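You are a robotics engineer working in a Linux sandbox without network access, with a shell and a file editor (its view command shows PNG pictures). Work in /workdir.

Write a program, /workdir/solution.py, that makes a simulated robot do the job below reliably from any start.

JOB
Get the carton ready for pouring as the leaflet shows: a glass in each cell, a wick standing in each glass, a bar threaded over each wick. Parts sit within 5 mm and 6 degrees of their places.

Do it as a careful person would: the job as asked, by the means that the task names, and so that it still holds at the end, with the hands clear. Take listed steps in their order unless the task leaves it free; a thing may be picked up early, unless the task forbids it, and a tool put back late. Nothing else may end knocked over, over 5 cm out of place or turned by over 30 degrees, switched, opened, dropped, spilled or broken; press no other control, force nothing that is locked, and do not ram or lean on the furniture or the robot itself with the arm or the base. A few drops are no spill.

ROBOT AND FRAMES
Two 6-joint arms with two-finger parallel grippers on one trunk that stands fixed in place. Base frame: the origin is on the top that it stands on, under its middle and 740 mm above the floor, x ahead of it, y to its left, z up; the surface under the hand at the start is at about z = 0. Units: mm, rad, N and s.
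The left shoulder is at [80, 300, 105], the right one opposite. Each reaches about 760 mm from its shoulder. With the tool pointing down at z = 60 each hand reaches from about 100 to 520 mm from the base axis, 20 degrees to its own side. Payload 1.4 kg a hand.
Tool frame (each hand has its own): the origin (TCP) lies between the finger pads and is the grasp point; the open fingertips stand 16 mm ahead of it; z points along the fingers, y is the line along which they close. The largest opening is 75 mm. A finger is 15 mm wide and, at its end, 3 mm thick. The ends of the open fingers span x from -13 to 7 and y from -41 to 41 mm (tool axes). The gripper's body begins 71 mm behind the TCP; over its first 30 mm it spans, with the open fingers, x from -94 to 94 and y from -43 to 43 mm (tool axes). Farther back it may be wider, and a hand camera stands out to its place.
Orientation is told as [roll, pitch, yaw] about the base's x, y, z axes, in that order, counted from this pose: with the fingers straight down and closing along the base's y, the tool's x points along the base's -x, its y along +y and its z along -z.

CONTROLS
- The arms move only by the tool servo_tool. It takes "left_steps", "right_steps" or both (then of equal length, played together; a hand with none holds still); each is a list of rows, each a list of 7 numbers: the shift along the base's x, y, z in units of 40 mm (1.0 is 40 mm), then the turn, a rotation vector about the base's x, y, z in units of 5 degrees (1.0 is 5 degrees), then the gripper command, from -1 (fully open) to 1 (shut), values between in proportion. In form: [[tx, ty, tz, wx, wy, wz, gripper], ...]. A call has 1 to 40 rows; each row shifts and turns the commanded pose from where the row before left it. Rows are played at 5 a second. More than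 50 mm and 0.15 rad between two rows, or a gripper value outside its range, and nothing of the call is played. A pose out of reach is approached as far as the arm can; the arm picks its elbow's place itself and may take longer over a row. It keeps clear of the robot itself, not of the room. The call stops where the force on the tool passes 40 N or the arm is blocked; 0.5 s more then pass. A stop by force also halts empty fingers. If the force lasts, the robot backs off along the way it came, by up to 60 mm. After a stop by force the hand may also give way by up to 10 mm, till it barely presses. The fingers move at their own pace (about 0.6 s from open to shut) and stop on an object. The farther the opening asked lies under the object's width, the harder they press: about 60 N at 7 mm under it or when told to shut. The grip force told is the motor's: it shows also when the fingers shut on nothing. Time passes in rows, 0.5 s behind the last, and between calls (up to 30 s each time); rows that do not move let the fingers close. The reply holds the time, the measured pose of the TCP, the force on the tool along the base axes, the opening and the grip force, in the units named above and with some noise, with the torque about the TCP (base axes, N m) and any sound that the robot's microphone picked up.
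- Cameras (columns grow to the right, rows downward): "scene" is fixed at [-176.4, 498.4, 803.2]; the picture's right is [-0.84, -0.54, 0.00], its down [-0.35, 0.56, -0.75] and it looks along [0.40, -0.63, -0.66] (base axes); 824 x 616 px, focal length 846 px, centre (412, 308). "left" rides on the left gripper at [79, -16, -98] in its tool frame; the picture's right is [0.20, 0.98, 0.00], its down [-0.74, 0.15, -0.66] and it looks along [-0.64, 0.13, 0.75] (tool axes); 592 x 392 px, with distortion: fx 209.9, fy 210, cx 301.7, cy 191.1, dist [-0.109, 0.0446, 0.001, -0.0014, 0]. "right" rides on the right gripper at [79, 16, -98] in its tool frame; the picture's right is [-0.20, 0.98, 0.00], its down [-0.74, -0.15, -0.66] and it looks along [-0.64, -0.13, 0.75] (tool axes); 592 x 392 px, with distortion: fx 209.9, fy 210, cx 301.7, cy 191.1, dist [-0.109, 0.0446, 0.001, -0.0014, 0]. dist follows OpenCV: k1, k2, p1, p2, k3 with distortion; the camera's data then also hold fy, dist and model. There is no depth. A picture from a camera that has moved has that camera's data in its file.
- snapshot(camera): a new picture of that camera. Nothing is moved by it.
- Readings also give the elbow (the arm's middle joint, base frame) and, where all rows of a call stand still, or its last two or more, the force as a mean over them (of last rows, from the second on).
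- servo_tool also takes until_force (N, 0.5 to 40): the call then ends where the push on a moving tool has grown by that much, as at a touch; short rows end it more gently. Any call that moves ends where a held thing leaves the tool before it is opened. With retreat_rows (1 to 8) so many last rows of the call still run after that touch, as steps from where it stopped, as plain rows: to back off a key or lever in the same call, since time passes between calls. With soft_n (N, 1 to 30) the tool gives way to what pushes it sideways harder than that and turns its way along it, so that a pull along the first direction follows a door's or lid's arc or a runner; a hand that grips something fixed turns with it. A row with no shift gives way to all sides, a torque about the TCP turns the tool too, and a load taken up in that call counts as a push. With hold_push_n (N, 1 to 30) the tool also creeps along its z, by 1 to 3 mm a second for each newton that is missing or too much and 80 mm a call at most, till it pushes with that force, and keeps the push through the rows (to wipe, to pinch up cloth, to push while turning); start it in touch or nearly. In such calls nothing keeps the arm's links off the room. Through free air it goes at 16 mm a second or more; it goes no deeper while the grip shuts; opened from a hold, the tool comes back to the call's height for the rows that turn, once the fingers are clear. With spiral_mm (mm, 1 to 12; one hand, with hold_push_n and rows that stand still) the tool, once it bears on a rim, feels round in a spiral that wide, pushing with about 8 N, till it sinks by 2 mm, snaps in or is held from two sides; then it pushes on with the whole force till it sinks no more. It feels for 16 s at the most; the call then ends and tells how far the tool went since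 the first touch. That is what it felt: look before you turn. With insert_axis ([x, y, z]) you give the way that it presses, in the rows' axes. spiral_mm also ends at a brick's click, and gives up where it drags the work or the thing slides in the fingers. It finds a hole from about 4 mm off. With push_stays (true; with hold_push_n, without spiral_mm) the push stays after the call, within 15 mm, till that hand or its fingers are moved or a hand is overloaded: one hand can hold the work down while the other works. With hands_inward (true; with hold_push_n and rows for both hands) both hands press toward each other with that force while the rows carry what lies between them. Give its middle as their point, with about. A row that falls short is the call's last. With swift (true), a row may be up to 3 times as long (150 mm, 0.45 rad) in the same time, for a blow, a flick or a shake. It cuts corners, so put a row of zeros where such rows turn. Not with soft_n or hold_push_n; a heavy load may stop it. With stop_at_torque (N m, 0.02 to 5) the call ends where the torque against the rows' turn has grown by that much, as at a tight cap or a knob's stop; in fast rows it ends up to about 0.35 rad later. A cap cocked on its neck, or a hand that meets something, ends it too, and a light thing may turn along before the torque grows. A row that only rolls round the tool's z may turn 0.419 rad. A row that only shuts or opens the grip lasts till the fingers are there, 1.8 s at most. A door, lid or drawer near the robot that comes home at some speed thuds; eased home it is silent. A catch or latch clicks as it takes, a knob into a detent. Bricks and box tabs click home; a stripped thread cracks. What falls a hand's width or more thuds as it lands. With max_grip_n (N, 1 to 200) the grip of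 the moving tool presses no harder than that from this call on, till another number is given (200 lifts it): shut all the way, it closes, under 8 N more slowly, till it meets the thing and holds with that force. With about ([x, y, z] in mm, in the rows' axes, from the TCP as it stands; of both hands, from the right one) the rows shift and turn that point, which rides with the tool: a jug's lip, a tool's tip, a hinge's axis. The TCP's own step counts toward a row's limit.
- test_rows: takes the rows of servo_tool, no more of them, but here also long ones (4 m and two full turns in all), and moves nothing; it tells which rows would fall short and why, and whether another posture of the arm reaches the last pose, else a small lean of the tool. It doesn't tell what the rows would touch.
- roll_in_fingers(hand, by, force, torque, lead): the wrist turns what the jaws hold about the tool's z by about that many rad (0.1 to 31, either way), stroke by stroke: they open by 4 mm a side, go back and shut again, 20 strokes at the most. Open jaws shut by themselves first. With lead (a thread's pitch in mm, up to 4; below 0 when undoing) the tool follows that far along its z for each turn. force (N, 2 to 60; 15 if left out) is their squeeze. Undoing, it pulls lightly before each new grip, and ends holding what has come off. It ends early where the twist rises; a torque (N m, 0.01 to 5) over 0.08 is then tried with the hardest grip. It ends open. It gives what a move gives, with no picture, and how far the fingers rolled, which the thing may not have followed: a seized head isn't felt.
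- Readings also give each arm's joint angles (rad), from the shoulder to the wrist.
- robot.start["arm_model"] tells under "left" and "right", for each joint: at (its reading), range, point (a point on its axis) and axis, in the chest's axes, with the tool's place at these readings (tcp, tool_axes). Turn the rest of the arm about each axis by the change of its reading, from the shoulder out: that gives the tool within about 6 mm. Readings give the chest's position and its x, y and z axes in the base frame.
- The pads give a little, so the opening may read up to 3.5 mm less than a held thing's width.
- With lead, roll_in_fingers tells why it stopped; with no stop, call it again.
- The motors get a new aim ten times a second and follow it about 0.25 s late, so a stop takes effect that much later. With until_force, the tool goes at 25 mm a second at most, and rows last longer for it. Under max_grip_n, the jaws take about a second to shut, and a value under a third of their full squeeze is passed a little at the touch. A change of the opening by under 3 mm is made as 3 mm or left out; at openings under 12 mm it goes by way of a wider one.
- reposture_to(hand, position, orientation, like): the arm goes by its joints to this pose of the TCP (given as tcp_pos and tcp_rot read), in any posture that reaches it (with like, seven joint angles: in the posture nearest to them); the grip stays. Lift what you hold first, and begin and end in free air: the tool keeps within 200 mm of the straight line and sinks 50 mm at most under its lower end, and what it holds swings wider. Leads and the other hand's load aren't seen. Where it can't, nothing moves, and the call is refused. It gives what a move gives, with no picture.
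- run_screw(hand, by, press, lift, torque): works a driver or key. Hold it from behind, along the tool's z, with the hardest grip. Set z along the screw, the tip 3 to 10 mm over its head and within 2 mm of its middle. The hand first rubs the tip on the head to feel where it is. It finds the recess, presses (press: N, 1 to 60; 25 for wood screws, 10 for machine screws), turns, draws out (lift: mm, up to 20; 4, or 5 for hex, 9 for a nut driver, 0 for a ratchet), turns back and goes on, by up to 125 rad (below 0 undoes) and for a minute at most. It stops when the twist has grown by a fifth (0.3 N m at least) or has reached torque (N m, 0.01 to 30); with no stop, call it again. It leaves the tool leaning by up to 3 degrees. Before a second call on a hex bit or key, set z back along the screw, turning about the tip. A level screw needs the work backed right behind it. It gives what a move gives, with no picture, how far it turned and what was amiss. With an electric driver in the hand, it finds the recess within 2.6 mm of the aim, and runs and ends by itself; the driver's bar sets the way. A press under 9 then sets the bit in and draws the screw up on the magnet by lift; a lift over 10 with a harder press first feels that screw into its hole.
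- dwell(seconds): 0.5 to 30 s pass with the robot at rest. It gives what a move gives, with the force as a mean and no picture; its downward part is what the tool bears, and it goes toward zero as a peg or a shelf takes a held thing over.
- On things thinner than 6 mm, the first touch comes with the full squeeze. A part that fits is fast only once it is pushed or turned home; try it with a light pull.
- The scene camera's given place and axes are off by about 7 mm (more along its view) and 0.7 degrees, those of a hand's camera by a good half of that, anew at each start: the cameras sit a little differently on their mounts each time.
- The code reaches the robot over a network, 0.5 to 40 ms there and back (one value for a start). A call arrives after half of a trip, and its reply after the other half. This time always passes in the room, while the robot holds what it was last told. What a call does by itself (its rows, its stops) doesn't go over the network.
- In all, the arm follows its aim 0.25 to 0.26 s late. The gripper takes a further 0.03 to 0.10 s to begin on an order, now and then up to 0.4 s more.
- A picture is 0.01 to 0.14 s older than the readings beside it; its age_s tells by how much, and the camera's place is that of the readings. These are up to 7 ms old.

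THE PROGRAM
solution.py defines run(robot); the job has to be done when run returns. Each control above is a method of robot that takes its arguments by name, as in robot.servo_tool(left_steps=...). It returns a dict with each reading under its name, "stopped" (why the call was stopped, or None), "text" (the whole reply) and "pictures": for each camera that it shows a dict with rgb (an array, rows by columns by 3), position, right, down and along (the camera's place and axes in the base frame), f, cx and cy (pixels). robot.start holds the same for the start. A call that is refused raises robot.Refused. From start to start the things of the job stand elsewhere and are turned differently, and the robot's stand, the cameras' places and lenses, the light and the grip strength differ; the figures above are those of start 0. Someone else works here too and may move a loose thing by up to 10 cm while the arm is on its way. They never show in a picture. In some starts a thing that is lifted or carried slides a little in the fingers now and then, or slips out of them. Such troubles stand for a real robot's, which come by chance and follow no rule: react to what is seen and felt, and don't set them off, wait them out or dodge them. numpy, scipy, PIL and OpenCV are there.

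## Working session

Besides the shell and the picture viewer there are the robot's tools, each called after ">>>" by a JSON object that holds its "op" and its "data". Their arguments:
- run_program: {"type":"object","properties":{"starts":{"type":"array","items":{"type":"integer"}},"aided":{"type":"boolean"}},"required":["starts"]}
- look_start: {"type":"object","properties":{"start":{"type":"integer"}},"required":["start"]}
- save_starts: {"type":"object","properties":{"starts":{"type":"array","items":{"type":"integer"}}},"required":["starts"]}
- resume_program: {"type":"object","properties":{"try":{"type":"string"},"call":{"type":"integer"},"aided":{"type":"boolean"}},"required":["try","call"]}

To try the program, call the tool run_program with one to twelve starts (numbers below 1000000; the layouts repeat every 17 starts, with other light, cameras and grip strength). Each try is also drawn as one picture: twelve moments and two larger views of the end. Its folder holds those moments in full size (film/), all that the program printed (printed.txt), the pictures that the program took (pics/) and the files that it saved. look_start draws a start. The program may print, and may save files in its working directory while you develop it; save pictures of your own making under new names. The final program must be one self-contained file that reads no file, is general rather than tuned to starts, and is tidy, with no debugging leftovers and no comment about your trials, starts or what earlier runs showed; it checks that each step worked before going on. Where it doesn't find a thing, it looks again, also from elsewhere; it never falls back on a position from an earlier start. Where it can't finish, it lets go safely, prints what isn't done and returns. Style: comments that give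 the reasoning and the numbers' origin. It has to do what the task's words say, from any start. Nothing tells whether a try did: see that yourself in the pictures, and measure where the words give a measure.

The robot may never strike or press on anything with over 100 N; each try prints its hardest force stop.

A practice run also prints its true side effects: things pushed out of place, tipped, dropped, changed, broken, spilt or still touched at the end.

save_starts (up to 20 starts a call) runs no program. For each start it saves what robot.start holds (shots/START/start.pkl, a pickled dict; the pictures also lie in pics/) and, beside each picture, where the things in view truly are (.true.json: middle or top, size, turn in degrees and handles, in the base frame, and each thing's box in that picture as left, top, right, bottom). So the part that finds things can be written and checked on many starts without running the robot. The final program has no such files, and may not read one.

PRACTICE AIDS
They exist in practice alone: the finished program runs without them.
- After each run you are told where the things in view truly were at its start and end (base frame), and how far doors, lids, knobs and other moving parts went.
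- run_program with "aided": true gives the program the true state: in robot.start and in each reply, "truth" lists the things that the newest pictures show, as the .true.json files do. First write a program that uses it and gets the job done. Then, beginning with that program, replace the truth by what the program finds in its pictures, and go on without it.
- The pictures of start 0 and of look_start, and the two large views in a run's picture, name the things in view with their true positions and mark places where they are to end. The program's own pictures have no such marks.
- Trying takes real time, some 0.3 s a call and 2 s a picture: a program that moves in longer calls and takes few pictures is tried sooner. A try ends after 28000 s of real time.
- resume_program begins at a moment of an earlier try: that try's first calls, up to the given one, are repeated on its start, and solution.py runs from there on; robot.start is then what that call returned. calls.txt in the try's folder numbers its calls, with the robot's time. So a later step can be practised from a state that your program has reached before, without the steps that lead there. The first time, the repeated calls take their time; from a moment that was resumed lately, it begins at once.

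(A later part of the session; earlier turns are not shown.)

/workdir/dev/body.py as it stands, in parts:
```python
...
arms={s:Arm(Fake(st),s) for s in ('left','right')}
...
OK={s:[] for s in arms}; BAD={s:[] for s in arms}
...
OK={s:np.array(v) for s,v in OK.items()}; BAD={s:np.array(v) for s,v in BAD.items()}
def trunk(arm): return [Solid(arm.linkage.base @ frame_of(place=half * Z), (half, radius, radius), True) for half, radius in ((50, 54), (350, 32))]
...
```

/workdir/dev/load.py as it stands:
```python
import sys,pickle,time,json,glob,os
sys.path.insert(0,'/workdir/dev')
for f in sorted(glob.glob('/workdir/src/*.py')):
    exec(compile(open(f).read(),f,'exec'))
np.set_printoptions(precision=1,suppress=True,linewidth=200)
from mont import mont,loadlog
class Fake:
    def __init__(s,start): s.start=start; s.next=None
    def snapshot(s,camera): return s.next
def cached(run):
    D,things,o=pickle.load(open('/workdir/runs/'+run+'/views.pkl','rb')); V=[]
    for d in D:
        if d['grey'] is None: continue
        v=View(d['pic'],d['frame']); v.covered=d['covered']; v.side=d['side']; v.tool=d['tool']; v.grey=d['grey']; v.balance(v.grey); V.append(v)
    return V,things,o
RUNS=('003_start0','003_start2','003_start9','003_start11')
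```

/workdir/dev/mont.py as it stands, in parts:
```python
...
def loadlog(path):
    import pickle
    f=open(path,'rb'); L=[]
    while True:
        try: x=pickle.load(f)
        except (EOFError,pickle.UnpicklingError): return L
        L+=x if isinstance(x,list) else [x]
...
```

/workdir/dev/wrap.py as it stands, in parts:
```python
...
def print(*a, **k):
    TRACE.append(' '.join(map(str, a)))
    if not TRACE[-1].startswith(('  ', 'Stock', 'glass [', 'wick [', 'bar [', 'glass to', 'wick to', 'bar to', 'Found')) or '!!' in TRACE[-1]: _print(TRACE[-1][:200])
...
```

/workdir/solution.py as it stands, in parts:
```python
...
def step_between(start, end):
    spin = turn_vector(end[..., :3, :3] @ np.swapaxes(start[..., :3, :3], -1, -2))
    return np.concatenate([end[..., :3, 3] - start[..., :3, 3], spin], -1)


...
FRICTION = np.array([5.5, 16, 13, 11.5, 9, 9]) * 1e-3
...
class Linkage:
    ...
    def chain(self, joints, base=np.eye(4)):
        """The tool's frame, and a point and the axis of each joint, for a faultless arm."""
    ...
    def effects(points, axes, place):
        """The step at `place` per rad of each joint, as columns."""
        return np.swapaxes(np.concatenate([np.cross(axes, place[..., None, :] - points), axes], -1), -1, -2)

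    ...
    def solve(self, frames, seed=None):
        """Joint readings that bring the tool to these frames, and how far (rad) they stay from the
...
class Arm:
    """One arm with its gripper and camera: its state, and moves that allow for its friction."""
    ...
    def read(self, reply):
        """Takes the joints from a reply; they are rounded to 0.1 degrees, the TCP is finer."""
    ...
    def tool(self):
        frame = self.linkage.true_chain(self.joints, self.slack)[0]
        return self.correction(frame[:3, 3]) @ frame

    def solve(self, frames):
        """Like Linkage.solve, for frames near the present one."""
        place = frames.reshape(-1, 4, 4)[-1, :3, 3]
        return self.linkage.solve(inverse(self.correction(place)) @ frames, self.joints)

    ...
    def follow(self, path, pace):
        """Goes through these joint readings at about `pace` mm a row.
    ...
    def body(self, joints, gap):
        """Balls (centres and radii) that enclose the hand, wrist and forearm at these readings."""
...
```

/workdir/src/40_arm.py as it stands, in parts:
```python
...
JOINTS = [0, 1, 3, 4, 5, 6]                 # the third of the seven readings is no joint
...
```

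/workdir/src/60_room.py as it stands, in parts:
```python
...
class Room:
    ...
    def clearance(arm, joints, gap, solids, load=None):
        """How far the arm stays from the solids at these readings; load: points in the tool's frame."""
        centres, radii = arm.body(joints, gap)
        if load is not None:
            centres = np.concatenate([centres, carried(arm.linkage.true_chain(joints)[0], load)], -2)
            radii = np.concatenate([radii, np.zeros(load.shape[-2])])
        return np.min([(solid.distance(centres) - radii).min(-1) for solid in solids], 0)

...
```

```bash
cd /workdir && cat dev/build.sh dev/wrap.py dev/exp_body.py dev/body.py dev/aim.py dev/pl.py; ls runs | tail -30
```

```text
#!/bin/sh
# build.sh [dev]
cd /workdir
first=1; : > solution.py
for f in src/*.py; do
  python3 - "$f" >> solution.py <<'PY'
import sys
print(open(sys.argv[1]).read().rstrip()+"\n\n")
PY
done
python3 - <<'PY'
s=open('/workdir/solution.py').read().rstrip()+"\n"; open('/workdir/solution.py','w').write(s)
PY
[ "$1" = dev ] && cat dev/wrap.py >> solution.py
python3 -m py_compile solution.py && wc -l solution.py


# ---- development wrapper ----
import pickle, time, traceback
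np.set_printoptions(precision=1, suppress=True, linewidth=200)
_run = run
TRACE = []
_print = print
def print(*a, **k):
    TRACE.append(' '.join(map(str, a)))
    if not TRACE[-1].startswith(('  ', 'Stock', 'glass [', 'wick [', 'bar [', 'glass to', 'wick to', 'bar to', 'Found')) or '!!' in TRACE[-1]: _print(TRACE[-1][:200])
class Logged:
    def __init__(s, robot):
        s.r = robot; s.start = robot.start; s.Refused = robot.Refused; s.log = [('start', {}, robot.start)]
        s.truth = robot.start.get('truth'); s.clock = 0
        s.file = 'Replay' not in type(robot).__name__ and open('log.pkl', 'wb')
        if s.file: pickle.dump(s.log[0], s.file)
    def __getattr__(s, name):
        def call(**k):
            r = getattr(s.r, name)(**k)
            keep = dict(r)
            if r.get('pictures'):
                keep['pictures'] = {c: dict(p, rgb=None, png=cv2.imencode('.png', np.asarray(p['rgb']))[1]) for c, p in r['pictures'].items()}
            if s.file: pickle.dump((name, k, keep), s.file); s.file.flush()
            s.log.append((name, k, dict(keep, pictures=None))); s.clock = r.get('clock', s.clock)
            if name == 'snapshot': s.truth = (r.get('truth') or []) + (s.truth or [] if k['camera'] == 'scene' else [])
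            if r.get('stopped'): print('  !! call', len(s.log) - 1, 'stopped:', r['stopped'])
            if 'sound' in r and r['sound']: print('  !! call', len(s.log) - 1, 'sound', r['sound'])
            return r
        return call
NAMES = {'glass': 'petal glass', 'wick': 'long wick', 'bar': 'centring bar'}
_fit = Part.track
VERBOSE = True
def fit_logged(self, view, *a, **k):
    before = self.frame.copy(); self.moved = False
    ok = _fit(self, view, *a, **k)
    if VERBOSE:
        T = [t for t in ROBOT.truth or [] if t['name'] == NAMES[str(self)]]
        C = [t for t in (ROBOT.truth or []) + (ROBOT.start.get('truth') or []) if t['name'] == 'pouring carton']
        txt = ''
        if T and C:
            P = np.array([t['centre'] for t in T]) - np.array(C[0]['centre']) * [1, 1, 0]; i = np.argmin(length(P - self.place))
            txt = 'err %s true tilt %d yaw %d' % (self.place - P[i], T[i]['tilt'], T[i]['yaw'])
        TRACE.append('    #%d %s %s at %s moved %s tilt %.0f yaw %.0f %s' % (len(ROBOT.log) - 1, self, ('MOVED' if self.moved else 'ok') if ok else 'LOST', self.place, self.place - before[:3, 3], np.degrees(tilt_of(self.frame)), np.degrees(heading_of(self.frame)), txt))
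    return ok
Part.track = fit_logged
_settle = Arm.settle
def settle_logged(self, goal, limits, point=np.zeros(3)):
    n = len(ROBOT.log); m0 = self.miss(goal, (1, 1, .01), point)[0]
    _settle(self, goal, limits, point)
    m, w = self.miss(goal, limits, point)
    TRACE.append('      settle %s calls %d from %s to %s worst %.1f' % (limits, len(ROBOT.log) - n, m0, self.miss(goal, (1, 1, .01), point)[0], w))
Arm.settle = settle_logged
_work = Job.work
def work_logged(self):
    try: _work(self)
    except Exception: TRACE.append(traceback.format_exc()); _print(TRACE[-1][-600:]); raise
Job.work = work_logged
def run(robot):
    global ROBOT
    ROBOT = Logged(robot); t = time.process_time()
    try: _run(ROBOT)
    except Exception: TRACE.append(traceback.format_exc()); _print(TRACE[-1][-600:])
    finally:
        print('calls', len(ROBOT.log), 'pictures', sum(l[0] == 'snapshot' for l in ROBOT.log), 'clock', ROBOT.clock, 'cpu %.0f' % (time.process_time() - t), 'MB', __import__('resource').getrusage(0).ru_maxrss // 1024)
        if 'Replay' not in type(robot).__name__:
            open('trace.txt', 'w').write('\n'.join(TRACE) + '\n')
_seek = Room.seek
SEEKS = []
def seek_logged(self, views, low, high, dropped=False):
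    if self.parts and len(self.parts) < 12 and len(SEEKS) < 12:
        C = [t for l in ROBOT.log for t in l[2].get('truth') or [] if t['name'] == 'pouring carton']
        T = [t for l in ROBOT.log[-24:] for t in l[2].get('truth') or []]
        SEEKS.append(dict(n=len(ROBOT.log), low=low, high=high, dropped=dropped, leaflet=(self.leaflet.frame, self.leaflet.size), origin=C and np.array(C[0]['centre']) * [1, 1, 0], truth=T,
            parts=[(type(p).__name__, p.frame.copy()) for p in self.parts], errors=[(a.linkage.errors.copy(), a.joints.copy()) for a in self.arms],
            views=[dict(png=cv2.imencode('.png', v.rgb)[1], focal=v.focal, centre=v.centre, distortion=v.distortion, frame=v.frame, covered=cv2.imencode('.png', v.covered)[1], grey=v.grey) for v in views]))
        if ROBOT.file:
            with open('seeks.pkl', 'ab') as f: pickle.dump([SEEKS[-1]], f)
            SEEKS[-1] = None
    n = len(self.parts); _seek(self, views, low, high, dropped)
    if len(self.parts) > n: print("Found", [(str(part), part.place.round(1).tolist(), round(float(tilt_of(part.frame)), 2), round(float(part.merit), 2)) for part in self.parts[n:]])
_pick, _land, _stock = Job.pick, Job.land, Room.take_stock
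def pick_logged(self, arm, part, grip, lift):
    print(part, part.place.round(1), arm.side, "fault", round(part.fault, 2), "makeshift" * part.makeshift); _pick(self, arm, part, grip, lift)
def land_logged(self, arm, goal, foot):
    print(arm.held, "to", goal[:3, 3].round(1)); _land(self, arm, goal, foot)
def stock_logged(self, *a):
    _stock(self, *a); print("Stock:", [(str(p), p.place.round(1).tolist(), round(float(np.degrees(p.askew)), 1)) for p in self.parts if p.cell is not None])
Job.pick, Job.land, Room.take_stock = pick_logged, land_logged, stock_logged
Room.seek = seek_logged


import pickle, re
def run(robot):
    rng = np.random.default_rng(1); out = []
    for side in ("right", "left"):
        arm = Arm(robot, side); sign = 1 if side == "right" else -1
        for n in range(900 if side == "right" else 250):
            q = rng.uniform([-1.4, -1.5, 1.6, -0.9, 0.4, -2.0], [1.9, 0.9, 3.05, 1.5, 2.75, 2.0])
            if n % 3: q[2] = rng.uniform(2.3, 3.05)
            q[0] *= sign
            if arm.linkage.chain(q)[0][2, 3] < -10: continue
            path = np.linspace(arm.joints, q, 41); frames = arm.linkage.chain(path)[0]
            steps = step_between(frames[:-1], frames[1:])
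            rows = np.hstack([steps[:, :3] / 40, np.degrees(steps[:, 3:]) / 5, -np.ones((40, 1))]).tolist()
            try: r = robot.test_rows(**{side + "_steps": rows})
            except robot.Refused as e: out.append((side, path, "refused " + str(e))); continue
            out.append((side, path, r["text"]))
            if len(out) < 4: print(list(r), r["text"])
    pickle.dump((robot.start, out), open("body.pkl", "wb"))
    # resynchronising by reposture_to
    arm = Arm(robot, "right")
    arm.follow([arm.joints + [0.4, -0.2, 0.1, -0.2, 0.1, 0.3]], 20)
    r = robot.dwell(seconds=0.5)
    for k in range(3):
        print("before", r["clock"], r["right_tcp_pos"], r["right_tcp_rot"], r["right_joint angles"])
        try: r = robot.reposture_to(hand="right", position=r["right_tcp_pos"], orientation=r["right_tcp_rot"], like=r["right_joint angles"])
        except robot.Refused as e: print("refused", e); break
        print("after", r["clock"], r["right_tcp_pos"], r["right_tcp_rot"], r["right_joint angles"], r["stopped"], [l for l in r["text"].split("\n") if not l.startswith(("left_", "right_", "chest"))])
exec(open('/workdir/dev/load.py').read())
import re
st,out=pickle.load(open('runs/026_start0/body.pkl','rb'))
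arms={s:Arm(Fake(st),s) for s in ('left','right')}
for a in arms.values(): a.linkage.errors=0*a.linkage.errors
OK={s:[] for s in arms}; BAD={s:[] for s in arms}
for s,p,t in out:
    m=re.search(r"\(row (\d+): ([^;]*);",t)
    if not m: OK[s]+=list(p[1:])
    else:
        k=int(m.group(1)); OK[s]+=list(p[1:k])
        if 'body' in m.group(2): BAD[s].append(p[k])
OK={s:np.array(v) for s,v in OK.items()}; BAD={s:np.array(v) for s,v in BAD.items()}
def trunk(arm): return [Solid(arm.linkage.base @ frame_of(place=half * Z), (half, radius, radius), True) for half, radius in ((50, 54), (350, 32))]
if __name__=='__main__':
  for s,a in arms.items():
    print(a.linkage.points)
    for nm,Q in (('ok',OK[s]),('bad',BAD[s])):
        c=Room.clearance(a,Q,75,[a.column]); t=Room.clearance(a,Q,75,trunk(a))
        print(s,nm,len(Q),'column',np.percentile(c,[0,1,5,25,50,75,95,100]),'trunk',np.percentile(t,[0,1,5,25,50,75,95,100]),'both',np.percentile(np.minimum(c,t),[0,1,5,25,50,75,95,100]))
  a=arms['right']; Q=BAD['right']; c=np.minimum(Room.clearance(a,Q,75,[a.column]),Room.clearance(a,Q,75,trunk(a))); np.set_printoptions(precision=2)
  for i in np.argsort(-c)[:45]:
      T,P,_=a.linkage.chain(Q[i]); print(round(c[i]),Q[i],'tcp',T[:3,3].round(),'elbow',P[2].round(),'w4',P[3].round(),'w5',P[4].round())
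exec(open('/workdir/dev/load.py').read())
def aims(L,side):
    def told(r): return frame_of(Rotation.from_euler("xyz", r[side+"_tcp_rot"]).as_matrix() @ TOOL_DOWN, r[side+"_tcp_pos"])
    aim=told(L[0][2])
    for i,(n,k,r) in enumerate(L):
        if n=='servo_tool' and side+'_steps' in k:
            for row in k[side+'_steps']: aim=stepped(aim,np.r_[np.array(row[:3])*40,np.radians(np.array(row[3:6])*5)])
            if r['stopped']: aim=told(r)
            yield i,aim,told(r),r,len(k[side+'_steps'])
if __name__=='__main__':
    L=loadlog('/workdir/runs/'+sys.argv[1]+'/log.pkl'); side=sys.argv[2]; a,b=map(int,sys.argv[3:5])
    for i,aim,t,r,n in aims(L,side):
        if a<=i<=b:
            s=step_between(aim,t); extra=[l for l in r['text'].split('\n') if not l.startswith(('clock','left','right','chest'))]
            print(i,n,s[:3],(s[3:]@t[:3,:3]*1000).round(),np.round(r[side+'_joint angles'],2).tolist(),np.round(r[side+'_contact_force']),' '.join(extra)[:150])
# pl.py: can take_next find a grip for dropped parts (stored cases, and synthetic ones)?
__name__='x'; exec(open('/workdir/dev/dr.py').read())
_p=print
def room_of(s):
    L=loadlog('/workdir/runs/'+s['run']+'/log.pkl'); start=L[0][2]; del L
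    job=Job(Fake(start)); job.unseen=[]; job.leaflet=Solid(*s['leaflet']); job.parts=[globals()[k](f) for k,f in s['parts']]
    for a,(e,j) in zip(job.arms,s['errors']): a.linkage.errors=e; a.joints=j
    return job
def attempt(job,part):
    R=[]; job.pick=lambda arm,part,grip,lift:R.append((arm,grip,part.makeshift,lift)); globals()['print']=lambda *a:None
    try: job.take_next([part])
    except Trouble: pass
    globals()['print']=_p
    return R[0] if R else None
if sys.argv[1]=='stored':
    for run in sys.argv[2:]:
        for s in seeks(run):
            if not s['dropped']: continue
            V,room,missing=unpack(s); job=room_of(s); n=len(job.parts); job.seek(V,s['low'],s['high'],True)
            for p in job.parts[n:]:
                t=time.time(); r=attempt(job,p)
                print(run,s['n'],p,r and (r[0].side,r[1][:3,3],(p.frame@r[1])[2,:3].round(2).tolist(),r[2],r[3]),'%.0f s'%(time.time()-t))
if sys.argv[1]=='synth':
    rng=np.random.default_rng(int(sys.argv[2])); res={}
    for run in sys.argv[4:]:
        s=next(seeks(run)); job=room_of(s)
        for it in range(int(sys.argv[3])):
            K=KINDS[it%3]; job.parts=[]; free=rng.integers(4)
            for k in KINDS:
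                for i,c in enumerate(CELLS):
                    if KINDS.index(k)<KINDS.index(K) or (k is K and i!=free): job.parts.append(k(frame_of(place=k.home(c))))
                    elif k is not K: job.parts.append(k(spun(np.pi/2*(k is Bar),(-90+60*i,-195,59) if k is Wick else (-90+60*i,-295,28))))
            while 1:
                turns,h=K.RESTS[-1]; xy=rng.uniform([-110,-260 if K is not Glass else -160],[110,120 if K is not Glass else 220])
                p=K(frame_of(turn(rng.uniform(0,7)*Z)@turns[0],[*xy,13+h])); pts=np.concatenate([carried(p.frame,p.HULL),p.core])
                d=min(x.distance(pts).min() for x in job.blinds()+STOPS+RAILS)
                if 0<d<25: break
            job.parts.append(p); t=time.time(); r=attempt(job,p); res.setdefault(K.__name__,[]).append(0 if r is None else 1+r[2])
            if r is None: print(run,K.__name__,p.place,'axis',(100*p.frame[:3,0 if K is Bar else 2]).round(),'d %.0f'%d,'%.0f s'%(time.time()-t),flush=True)
    for k,v in res.items(): print(k,'none/usual/makeshift',np.bincount(v,minlength=3))
017_start50
017_start52
018_start51
018_start53
018_start56
018_start57
018_start58
018_start60
019_start61
019_start63
019_start66
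019_start68
019_start69
019_start70
020_start63
020_start68
020_start69
020_start70
020_start73
021_start63
021_start79
021_start81
021_start84
025_start1005
025_start1012
025_start20021
025_start20034
025_start300044
025_start300047
026_start0
```

```bash
cd /workdir && cat > dev/exp_resync.py <<'EOF'


def run(robot):
    np.set_printoptions(precision=3, suppress=True, linewidth=200)
    arm = Arm(robot, "right")
    last = {}
    def send(rows, **options):
        r = robot.servo_tool(right_steps=rows, **options); arm.read(r); last["r"] = r
        extra = [l for l in r["text"].split("\n") if not l.startswith(("clock", "left", "right_", "chest"))]
        if extra: print("   ", r["stopped"], extra, [k for k in r if "reach" in k])
    arm.send = send
    def report(name):
        q = arm.linkage.chain(arm.joints)[0]
        s = step_between(arm.aim, q); tool, points, axes = arm.linkage.chain(arm.joints)
        print(name, "q", arm.joints, "reading-aim in joints (mrad)", (np.linalg.solve(arm.linkage.effects(points, axes, tool[:3, 3]), s) * 1000).round(0))
    home = np.array([-0.2, -0.3, 1.7, 0.9, 1.57, 0.0])
    arm.follow([home], 25); report("home")
    for name, q in (("folded", [1.04, -1.26, 2.77, 0.54, 1.89, 0.25]), ("more", [1.04, -1.35, 2.85, 0.6, 1.89, 0.25])):
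        q = np.array(q)
        arm.follow([(home + q) / 2 + [0, -0.3, 0, -0.3, 0, 0], q], 25); report(name)
        arm.follow([(home + q) / 2 + [0, -0.3, 0, -0.3, 0, 0], home], 25); report("back, no resync")
        r = last["r"]
        r = robot.reposture_to(hand="right", position=r["right_tcp_pos"], orientation=r["right_tcp_rot"], like=r["right_joint angles"])
        arm.aim = arm.linkage.chain(arm.joints)[0]; arm.read(r); report("resynced")
        arm.lead = np.array([-FRICTION, FRICTION])
        for k in range(2):
            arm.follow([home + 0.1], 10); report("  up"); print("   miss", ((arm.joints - home - 0.1) * 1000).round())
            arm.follow([home], 10); report("  down"); print("   miss", ((arm.joints - home) * 1000).round())
    # resync right at the folded pose
    q = np.array([1.04, -1.35, 2.85, 0.6, 1.89, 0.25])
    arm.follow([(home + q) / 2 + [0, -0.3, 0, -0.3, 0, 0], q], 25); report("folded again")
    r = last["r"]
    try:
        r = robot.reposture_to(hand="right", position=r["right_tcp_pos"], orientation=r["right_tcp_rot"], like=r["right_joint angles"])
        arm.aim = arm.linkage.chain(arm.joints)[0]; arm.read(r); report("resynced there")
    except robot.Refused as e: print("refused", e)
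    arm.follow([(home + q) / 2 + [0, -0.3, 0, -0.3, 0, 0], home], 25); report("back"); print("   miss", ((arm.joints - home) * 1000).round())
EOF
dev/build.sh && cat dev/exp_resync.py >> solution.py && python3 -m py_compile solution.py
python3 - <<'EOF'
import pickle,re,collections
st,out=pickle.load(open('/workdir/runs/026_start0/body.pkl','rb'))
seen=set()
for s,p,t in out:
    key=re.sub(r'[-\d.]+','N',t)[:260]
    if key not in seen:
        seen.add(key); print(repr(t[:500])); print()
    if len(seen)>7: break
EOF
```

```text
2116 solution.py
'every row is in reach'

"right hand would fall short: row 26, 27, 28, 29, 30, 31, 32, 33, 34, 35, 36, 37, 38, 39, 40 (row 26: the arm would meet the robot's body; short by 6.0 mm and 0.052 rad; no clear posture reaches the last pose from here)"

"right hand would fall short: row 19, 20, 21, 22, 23, 24, 25, 26, 27, 28, 29, 30, 31, 32, 33, 34, 35, 36, 37, 38, 39, 40 (row 19: the arm would meet the robot's body; short by 9.0 mm and 0.035 rad; no clear posture reaches the last pose from here)"

"right hand would fall short: row 20, 21, 22, 23, 24, 25, 26, 27, 28, 29, 30, 31, 32, 33, 38, 39, 40 (row 20: the arm would meet the robot's body; short by 8.0 mm and 0.052 rad; no clear posture reaches the last pose from here)"

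"right hand would fall short: row 38, 39, 40 (row 38: the arm would meet the robot's body; short by 9.0 mm and 0.035 rad; no clear posture reaches the last pose from here; it does with the tool turned by [-0.157, 0.401, 0.314] rad about the base axes)"

"right hand would fall short: row 36, 37, 38, 39, 40 (row 36: the arm would meet the robot's body; short by 26.0 mm and 0.07 rad; no clear posture reaches the last pose from here)"

"right hand would fall short: row 39, 40 (row 39: the arm would meet the robot's body; short by 4.0 mm and 0.035 rad; no clear posture reaches the last pose from here; it does with the tool turned by [-0.017, 0.192, 0.175] rad about the base axes)"

"right hand would fall short: row 40 (row 40: the arm would meet the robot's body; short by 4.0 mm and 0.035 rad; no clear posture reaches the last pose from here; it does with the tool turned by [0.017, 0.227, 0.122] rad about the base axes)"
```

>>> {"op": "run_program", "data": {"starts": [0], "aided": true}}

```text
start 0: the program ran to its end; ended at 59 s after 18 calls; force stops 0; side effects: none; picture: runs/027_start0/film.png
truly, at the start (base frame, mm): petal glass middle [248.0, 32.0, 43.0], turned -2.0 degrees; long wick middle [225.0, -365.0, 59.0], turned -90.0 degrees; centring bar middle [225.0, -465.0, 28.0], turned -90.0 degrees; petal glass middle [156.0, 25.0, 43.0], turned 49.0 degrees; long wick middle [285.0, -365.0, 59.0], turned -90.0 degrees; centring bar middle [285.0, -465.0, 28.0], turned -90.0 degrees; petal glass middle [313.0, 172.0, 43.0], turned 80.0 degrees; long wick middle [345.0, -365.0, 59.0], turned -90.0 degrees; centring bar middle [345.0, -465.0, 28.0], turned -90.0 degrees; petal glass middle [410.0, -97.0, 43.0], turned -88.0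 degrees; long wick middle [405.0, -365.0, 59.0], turned -90.0 degrees; centring bar middle [405.0, -465.0, 28.0], turned -90.0 degrees; pouring carton middle [315.0, -170.0, 30.0], turned -90.0 degrees; dark grey work board middle [315.0, -170.0, 14.0], turned -90.0 degrees; wicking leaflet middle [590.0, -198.0, 133.0], turned -90.0 degrees
truly, at the end (base frame, mm): petal glass middle [248.0, 32.0, 43.0], turned -2.0 degrees; long wick middle [225.0, -365.0, 59.0], turned -90.0 degrees; centring bar middle [225.0, -465.0, 28.0], turned -90.0 degrees; petal glass middle [156.0, 25.0, 43.0], turned 49.0 degrees; long wick middle [285.0, -365.0, 59.0], turned -90.0 degrees; centring bar middle [285.0, -465.0, 28.0], turned -90.0 degrees; petal glass middle [313.0, 172.0, 43.0], turned 80.0 degrees; long wick middle [345.0, -365.0, 59.0], turned -90.0 degrees; centring bar middle [345.0, -465.0, 28.0], turned -90.0 degrees; petal glass middle [410.0, -97.0, 43.0], turned -88.0 degrees; long wick middle [405.0, -365.0, 59.0], turned -90.0 degrees; centring bar middle [405.0, -465.0, 28.0], turned -90.0 degrees; pouring carton middle [315.0, -170.0, 30.0], turned -90.0 degrees; wicking leaflet middle [590.0, -198.0, 133.0], turned -90.0 degrees; dark grey work board middle [315.0, -170.0, 14.0], turned -90.0 degrees
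]
  down q [-0.198 -0.302  1.702  0.904  1.571  0.003] reading-aim in joints (mrad) [ 1. -2.  2.  5.  1.  3.]
   miss [ 2. -2.  2.  4.  1.  3.]
    None ["right hand out of reach, approached as far as the arm can: row 18 (row 18: the arm would meet the robot's body; short by 23.0 mm and 0.052 rad)", "right joints allow a turn about the tool's z of: [1.571, 0.0]"] ['right hand out of reach, approached as far as the arm can']
more q [ 0.873 -1.274  2.658  0.551  1.866  0.225] reading-aim in joints (mrad) [-155.  105. -189.  -75.  -19.   -5.]
    None ["right joints allow a turn about the tool's z of: [1.92, -2.269]"] []
back, no resync q [-0.159 -0.179  1.41   0.935  1.714  0.108] reading-aim in joints (mrad) [  40.  148. -323.   48.  152.   97.]
resynced q [-0.16  -0.179  1.41   0.935  1.714  0.108] reading-aim in joints (mrad) [-1.  1. -1.  0. -1. -0.]
    None ["right joints allow a turn about the tool's z of: [2.094, -2.269]"] []
  up q [-0.1   -0.202  1.798  1.     1.673  0.101] reading-aim in joints (mrad) [-0. -2. -2.  0.  3.  1.]
   miss [-0. -2. -2.  0.  3.  1.]
    None ["right joints allow a turn about the tool's z of: [2.094, -2.094]"] []
  down q [-0.199 -0.302  1.705  0.906  1.576  0.003] reading-aim in joints (mrad) [ 1. -2.  4.  6.  6.  3.]
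   miss [ 1. -2.  5.  6.  6.  3.]
    None ["right joints allow a turn about the tool's z of: [2.094, -2.269]"] []
  up q [-0.1   -0.197  1.799  0.998  1.669  0.098] reading-aim in joints (mrad) [ 0.  2. -0. -1.  0. -1.]
   miss [ 0.  3. -1. -2. -1. -2.]
    None ["right joints allow a turn about the tool's z of: [2.094, -2.094]"] []
  down q [-0.197 -0.305  1.704  0.906  1.574  0.002] reading-aim in joints (mrad) [ 3. -5.  5.  7.  5.  2.]
   miss [ 3. -5.  4.  6.  4.  2.]
    None ["right hand out of reach, approached as far as the arm can: row 18 (row 18: the arm would meet the robot's body; short by 24.0 mm and 0.052 rad)", "right joints allow a turn about the tool's z of: [1.571, 0.0]"] ['right hand out of reach, approached as far as the arm can']
folded again q [ 0.848 -1.278  2.66   0.548  1.848  0.216] reading-aim in joints (mrad) [-179.  104. -186.  -80.  -36.  -10.]
resynced there q [ 0.846 -1.278  2.661  0.55   1.847  0.218] reading-aim in joints (mrad) [-1.  0.  1.  2. -2.  2.]
    None ["right joints allow a turn about the tool's z of: [2.094, -2.094]"] []
back q [-0.199 -0.296  1.709  0.892  1.571  0.003] reading-aim in joints (mrad) [-0.  5.  8. -9.  1.  2.]
   miss [ 1.  4.  9. -8.  1.  3.]
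```

```bash
cd /workdir && export OMP_NUM_THREADS=1 && cat > dev/body2.py <<'EOF'
__name__='x'; exec(open('/workdir/dev/body.py').read())
import glob
a=arms['right']
def cl(a,Q):
    return np.array([Room.clearance(a,Q,75,[a.column])]+[Room.clearance(a,Q,75,[t]) for t in trunk(a)])
for s,a in arms.items():
    B=cl(a,BAD[s]); O=cl(a,OK[s]); k=B.argmin(0)
    for j,nm in enumerate(('column','trunk foot','trunk')):
        print(s,nm,(k==j).sum(),np.percentile(B[j][k==j],[5,25,50,75,90,95,100]) if (k==j).any() else '', 'ok share of samples at clearance bins', [( (O.argmin(0)==j)&(O[j]>lo)&(O[j]<=lo+10)).sum() for lo in range(-20,60,10)])
# visited postures
for f in sorted(glob.glob('runs/02[015]_*/log.pkl'))+sorted(glob.glob('runs/019_*/log.pkl')):
    L=loadlog(f); out=[]
    for s,a in arms.items():
        Q=np.array([np.array(r[s+'_joint angles'])[JOINTS] for n,k,r in L if s+'_joint angles' in r]); Q=np.unique(Q,axis=0)
        out.append(cl(a,Q).min(1).round())
    print(f.split('/')[1],out,flush=True)
EOF
python3 dev/body2.py
```

```text
left column 43 [-18.6  -9.6   1.3  16.1  30.9  34.2  43.7] ok share of samples at clearance bins [np.int64(7), np.int64(30), np.int64(50), np.int64(63), np.int64(80), np.int64(108), np.int64(132), np.int64(153)]
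left trunk foot 0  ok share of samples at clearance bins [np.int64(0), np.int64(0), np.int64(0), np.int64(1), np.int64(1), np.int64(3), np.int64(4), np.int64(3)]
left trunk 2 [-29.9 -26.  -21.1 -16.3 -13.3 -12.3 -11.4] ok share of samples at clearance bins [np.int64(4), np.int64(6), np.int64(14), np.int64(9), np.int64(25), np.int64(20), np.int64(14), np.int64(18)]
right column 145 [-16.7  -7.    1.8   9.8  25.6  34.6  52.7] ok share of samples at clearance bins [np.int64(31), np.int64(143), np.int64(279), np.int64(471), np.int64(557), np.int64(646), np.int64(767), np.int64(790)]
right trunk foot 12 [-32.9 -25.3 -18.4 -13.   -7.   -0.9   5.7] ok share of samples at clearance bins [np.int64(8), np.int64(12), np.int64(11), np.int64(23), np.int64(20), np.int64(16), np.int64(15), np.int64(20)]
right trunk 12 [-48.4 -40.3 -32.6  -1.7   7.4  15.4  25. ] ok share of samples at clearance bins [np.int64(16), np.int64(33), np.int64(51), np.int64(54), np.int64(74), np.int64(76), np.int64(85), np.int64(101)]
020_start68 [array([70., 83., 19.]), array([37., 53., 15.])]
020_start69 [array([73., 43., 20.]), array([33., 54., 36.])]
020_start70 [array([ 68., 131.,  77.]), array([ 45., 107.,  67.])]
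020_start73 [array([ 84., 140.,  74.]), array([55., 84., 65.])]
021_start63 [array([ 8., 57., 20.]), array([ 36., 100.,  66.])]
021_start79 [array([77., 82., 85.]), array([35., 47., 30.])]
021_start81 [array([85.,  1.,  8.]), array([50., 67., 38.])]
021_start84 [array([71.,  8., 23.]), array([ 59., 129.,  93.])]
025_start1005 [array([ 73., 132., 114.]), array([62., 91., 76.])]
025_start1012 [array([ 70., 150.,  58.]), array([ 34., 138., 124.])]
025_start20021 [array([  7., 143.,  73.]), array([32., 90., 65.])]
025_start20034 [array([81., 59., 14.]), array([45., 62., 70.])]
025_start300044 [array([68., 65., 23.]), array([19., 29., 18.])]
025_start300047 [array([70., 77., 53.]), array([45., 76., 17.])]
019_start63 [array([  6., 120.,  42.]), array([ 38., 124.,  67.])]
019_start66 [array([71., 61., 16.]), array([ 27., 162., 160.])]
019_start68 [array([70., 85., 21.]), array([37., 55., 17.])]
019_start69 [array([70., 85., 23.]), array([47., 88., 40.])]
019_start70 [array([ 68., 131.,  77.]), array([ 67., 107.,  66.])]
```

```bash
cd /workdir && head -12 runs/027_start0/printed.txt | cut -c1-260; python3 - <<'EOF'
import re,glob,numpy as np,collections
D=collections.defaultdict(list)
for f in sorted(glob.glob('runs/01[789]_*/trace.txt')+glob.glob('runs/02[015]_*/trace.txt')):
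    if '300044' in f: continue
    for l in open(f):
        m=re.match(r'\s+settle (\(.*?\)) calls (\d+) from \[(.*?)\] to \[(.*?)\] worst ([\d.]+)',l)
        if m:
            t=np.array(m.group(4).split(),float)
            D[m.group(1)].append((float(m.group(5)),np.hypot(*t[:2]),abs(t[2]),np.linalg.norm(t[3:])/100,f.split('/')[1]))
np.set_printoptions(precision=3,suppress=True,linewidth=200)
for k,v in D.items():
    A=np.array([x[:4] for x in v]); print(k,len(v),'p99',np.percentile(A,99,axis=0),'max',A.max(0), v[A[:,0].argmax()][4])
EOF
grep -n "worst" runs/025_start300044/trace.txt | awk '$NF>2' | head -20 | cut -c1-200
```

```text
    None ["right joints allow a turn about the tool's z of: [2.094, -2.094]"] []
home q [-0.2   -0.306  1.703  0.91   1.57  -0.003] reading-aim in joints (mrad) [ 0. -6.  3. 10. -0. -3.]
    None ["right hand out of reach, approached as far as the arm can: row 19 (row 19: the arm would meet the robot's body; short by 16.0 mm and 0.035 rad)", "right joints allow a turn about the tool's z of: [1.571, 0.0]"] ['right hand out of reach, approached 
folded q [ 0.95  -1.248  2.71   0.522  1.852  0.223] reading-aim in joints (mrad) [-90.  17. -59. -22. -40. -23.]
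    None ["right joints allow a turn about the tool's z of: [2.094, -2.094]"] []
back, no resync q [-0.193 -0.258  1.623  0.897  1.62   0.038] reading-aim in joints (mrad) [  6.  44. -81.  -2.  49.  35.]
resynced q [-0.193 -0.258  1.623  0.897  1.62   0.038] reading-aim in joints (mrad) [-0.  0.  0. -0. -0. -0.]
    None ["right joints allow a turn about the tool's z of: [2.094, -2.269]"] []
  up q [-0.101 -0.194  1.799  0.996  1.669  0.103] reading-aim in joints (mrad) [-1.  6. -1. -4. -1.  3.]
   miss [-1.  6. -1. -4. -1.  3.]
    None ["right joints allow a turn about the tool's z of: [2.094, -2.094]"] []
  down q [-0.197 -0.304  1.702  0.908  1.576  0.004] reading-aim in joints (mrad) [ 3. -3.  2.  7.  5.  5.]
(1.5, 2.5, 0.05) 409 p99 [1.    1.455 2.3   0.015] max [1.    1.513 2.4   0.017] 017_start44
(1.5, 1, 0.04) 409 p99 [1.184 1.499 1.184 0.016] max [8.9   3.33  8.9   0.018] 018_start53
(2, 3, 0.05) 267 p99 [1.    1.977 2.9   0.018] max [1.    2.012 3.    0.022] 017_start38
(0.8, 1.2, 0.025) 514 p99 [2.087 1.301 1.474 0.017] max [6.5   5.186 7.2   0.035] 018_start53
(0.5, 2, 0.04) 162 p99 [2.746 1.415 2.    0.027] max [5.7   2.907 3.2   0.033] 018_start53
(1.5, 3, 0.05) 27 p99 [0.9   1.377 2.722 0.012] max [0.9   1.389 2.8   0.012] 019_start69
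124:      settle (1.5, 2.5, 0.05) calls 7 from [-15.1 -12.2 -26.9   3.2   7.1  -6.2] to [ -9.7 -12.8  -6.2  11.   -0.4  -5.1] worst 10.7
126:      settle (1.5, 1, 0.04) calls 7 from [ -4.5 -10.2 -58.2 -13.3  19.8  -3.4] to [-8.5 -8.7 -2.  10.3 -1.9 -5.7] worst 8.1
131:      settle (2, 3, 0.05) calls 7 from [ -8.3  -4.6 -11.4   6.6   3.4 -11. ] to [-5.  -2.7 -6.1  8.1  2.1 -7. ] worst 2.8
133:      settle (2, 3, 0.05) calls 7 from [-4.9 -3.7 -8.   9.5  2.3 -6.9] to [-3.3 -6.9 -7.2  2.8  0.5 -7.1] worst 3.8
137:      settle (0.8, 1.2, 0.025) calls 7 from [ -3.8  -5.6 -22.1   0.    2.7  -7.5] to [-0.5 -4.1  0.5  4.2 -0.3 -5.1] worst 5.1
139:      settle (0.8, 1.2, 0.025) calls 7 from [-0.6 -5.4  0.6  2.3  0.1 -4. ] to [-0.4  2.  -1.1  5.8  0.4 -5.3] worst 3.1
141:      settle (0.8, 1.2, 0.025) calls 7 from [ 0.5  3.2 -0.8  6.5 -0.  -5.5] to [-0.2 -2.7  0.1  2.1 -0.1 -3.7] worst 3.4
157:      settle (1.5, 2.5, 0.05) calls 7 from [  7.4 -15.4 -24.9   2.6  -8.9   0.8] to [ -1.1  -6.2 -18.    6.   -5.3  -3.8] worst 7.2
159:      settle (1.5, 1, 0.04) calls 7 from [ -1.5  -3.  -44.6  -0.4  -0.2  -5.6] to [  1.2  -6.6 -16.5   4.2  -6.5   2.3] worst 16.5
164:      settle (2, 3, 0.05) calls 7 from [ -0.5 -16.   -7.7  -6.2  -1.8  -1.7] to [  3.2 -15.4  -3.   -5.9  -2.4  -6. ] worst 7.8
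166:      settle (2, 3, 0.05) calls 7 from [  6.  -16.3  -2.5  -6.7  -3.2  -7.3] to [ -0.6 -13.6  -3.7  -7.   -0.8  -1. ] worst 6.8
170:      settle (0.8, 1.2, 0.025) calls 7 from [  0.7 -13.8 -40.3  -9.4  15.4  -0.6] to [-24.3 -21.2 -22.4 -10.6   9.2   0.2] worst 40.3
172:      settle (0.8, 1.2, 0.025) calls 7 from [-28.1 -13.6 -28.1  -2.6   6.6  -3.2] to [  4.7 -10.1  -2.8  -3.9  -2.8  -0.3] worst 14.0
174:      settle (0.8, 1.2, 0.025) calls 7 from [  1.8  -2.9 -13.6   1.6   9.    4.2] to [ 6.5 -3.9  0.1 -1.1 -0.9 -2.2] worst 9.5
183:      settle (1.5, 3, 0.05) calls 7 from [ 0.1 -0.6 12.2  1.8 -5.6 -0.1] to [ 6.2 -1.4  2.  -0.7 -3.5 -2.1] worst 4.3
188:      settle (1.5, 3, 0.05) calls 7 from [ 6.7 -2.7 14.6  0.9 -9.4 -1.8] to [ 9.4 -3.8  3.2 -1.  -5.3 -0.8] worst 6.7
197:      settle (1.5, 3, 0.05) calls 7 from [  5.2  39.    7.3  62.2 -11.7 -16.3] to [ -1.1 -11.   -0.7  -2.9   2.5  -1.6] worst 7.4
207:      settle (2, 3, 0.05) calls 7 from [-3.4  7.   2.7  1.5  2.4  0.4] to [ -1.7 -12.2  -6.6  -4.9   0.6  -1.2] worst 6.2
213:      settle (0.8, 1.2, 0.025) calls 7 from [  3.6 -13.5 -19.4  -5.5   3.5  -1.4] to [-1.1 -5.  -5.8 -4.1  0.3  1.1] worst 6.4
216:      settle (0.8, 1.2, 0.025) calls 7 from [-6.6 -4.3 -8.7 -4.8  2.1  1.5] to [ 0.1  1.9  4.3  1.3 -0.4 -0.4] worst 3.6
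```

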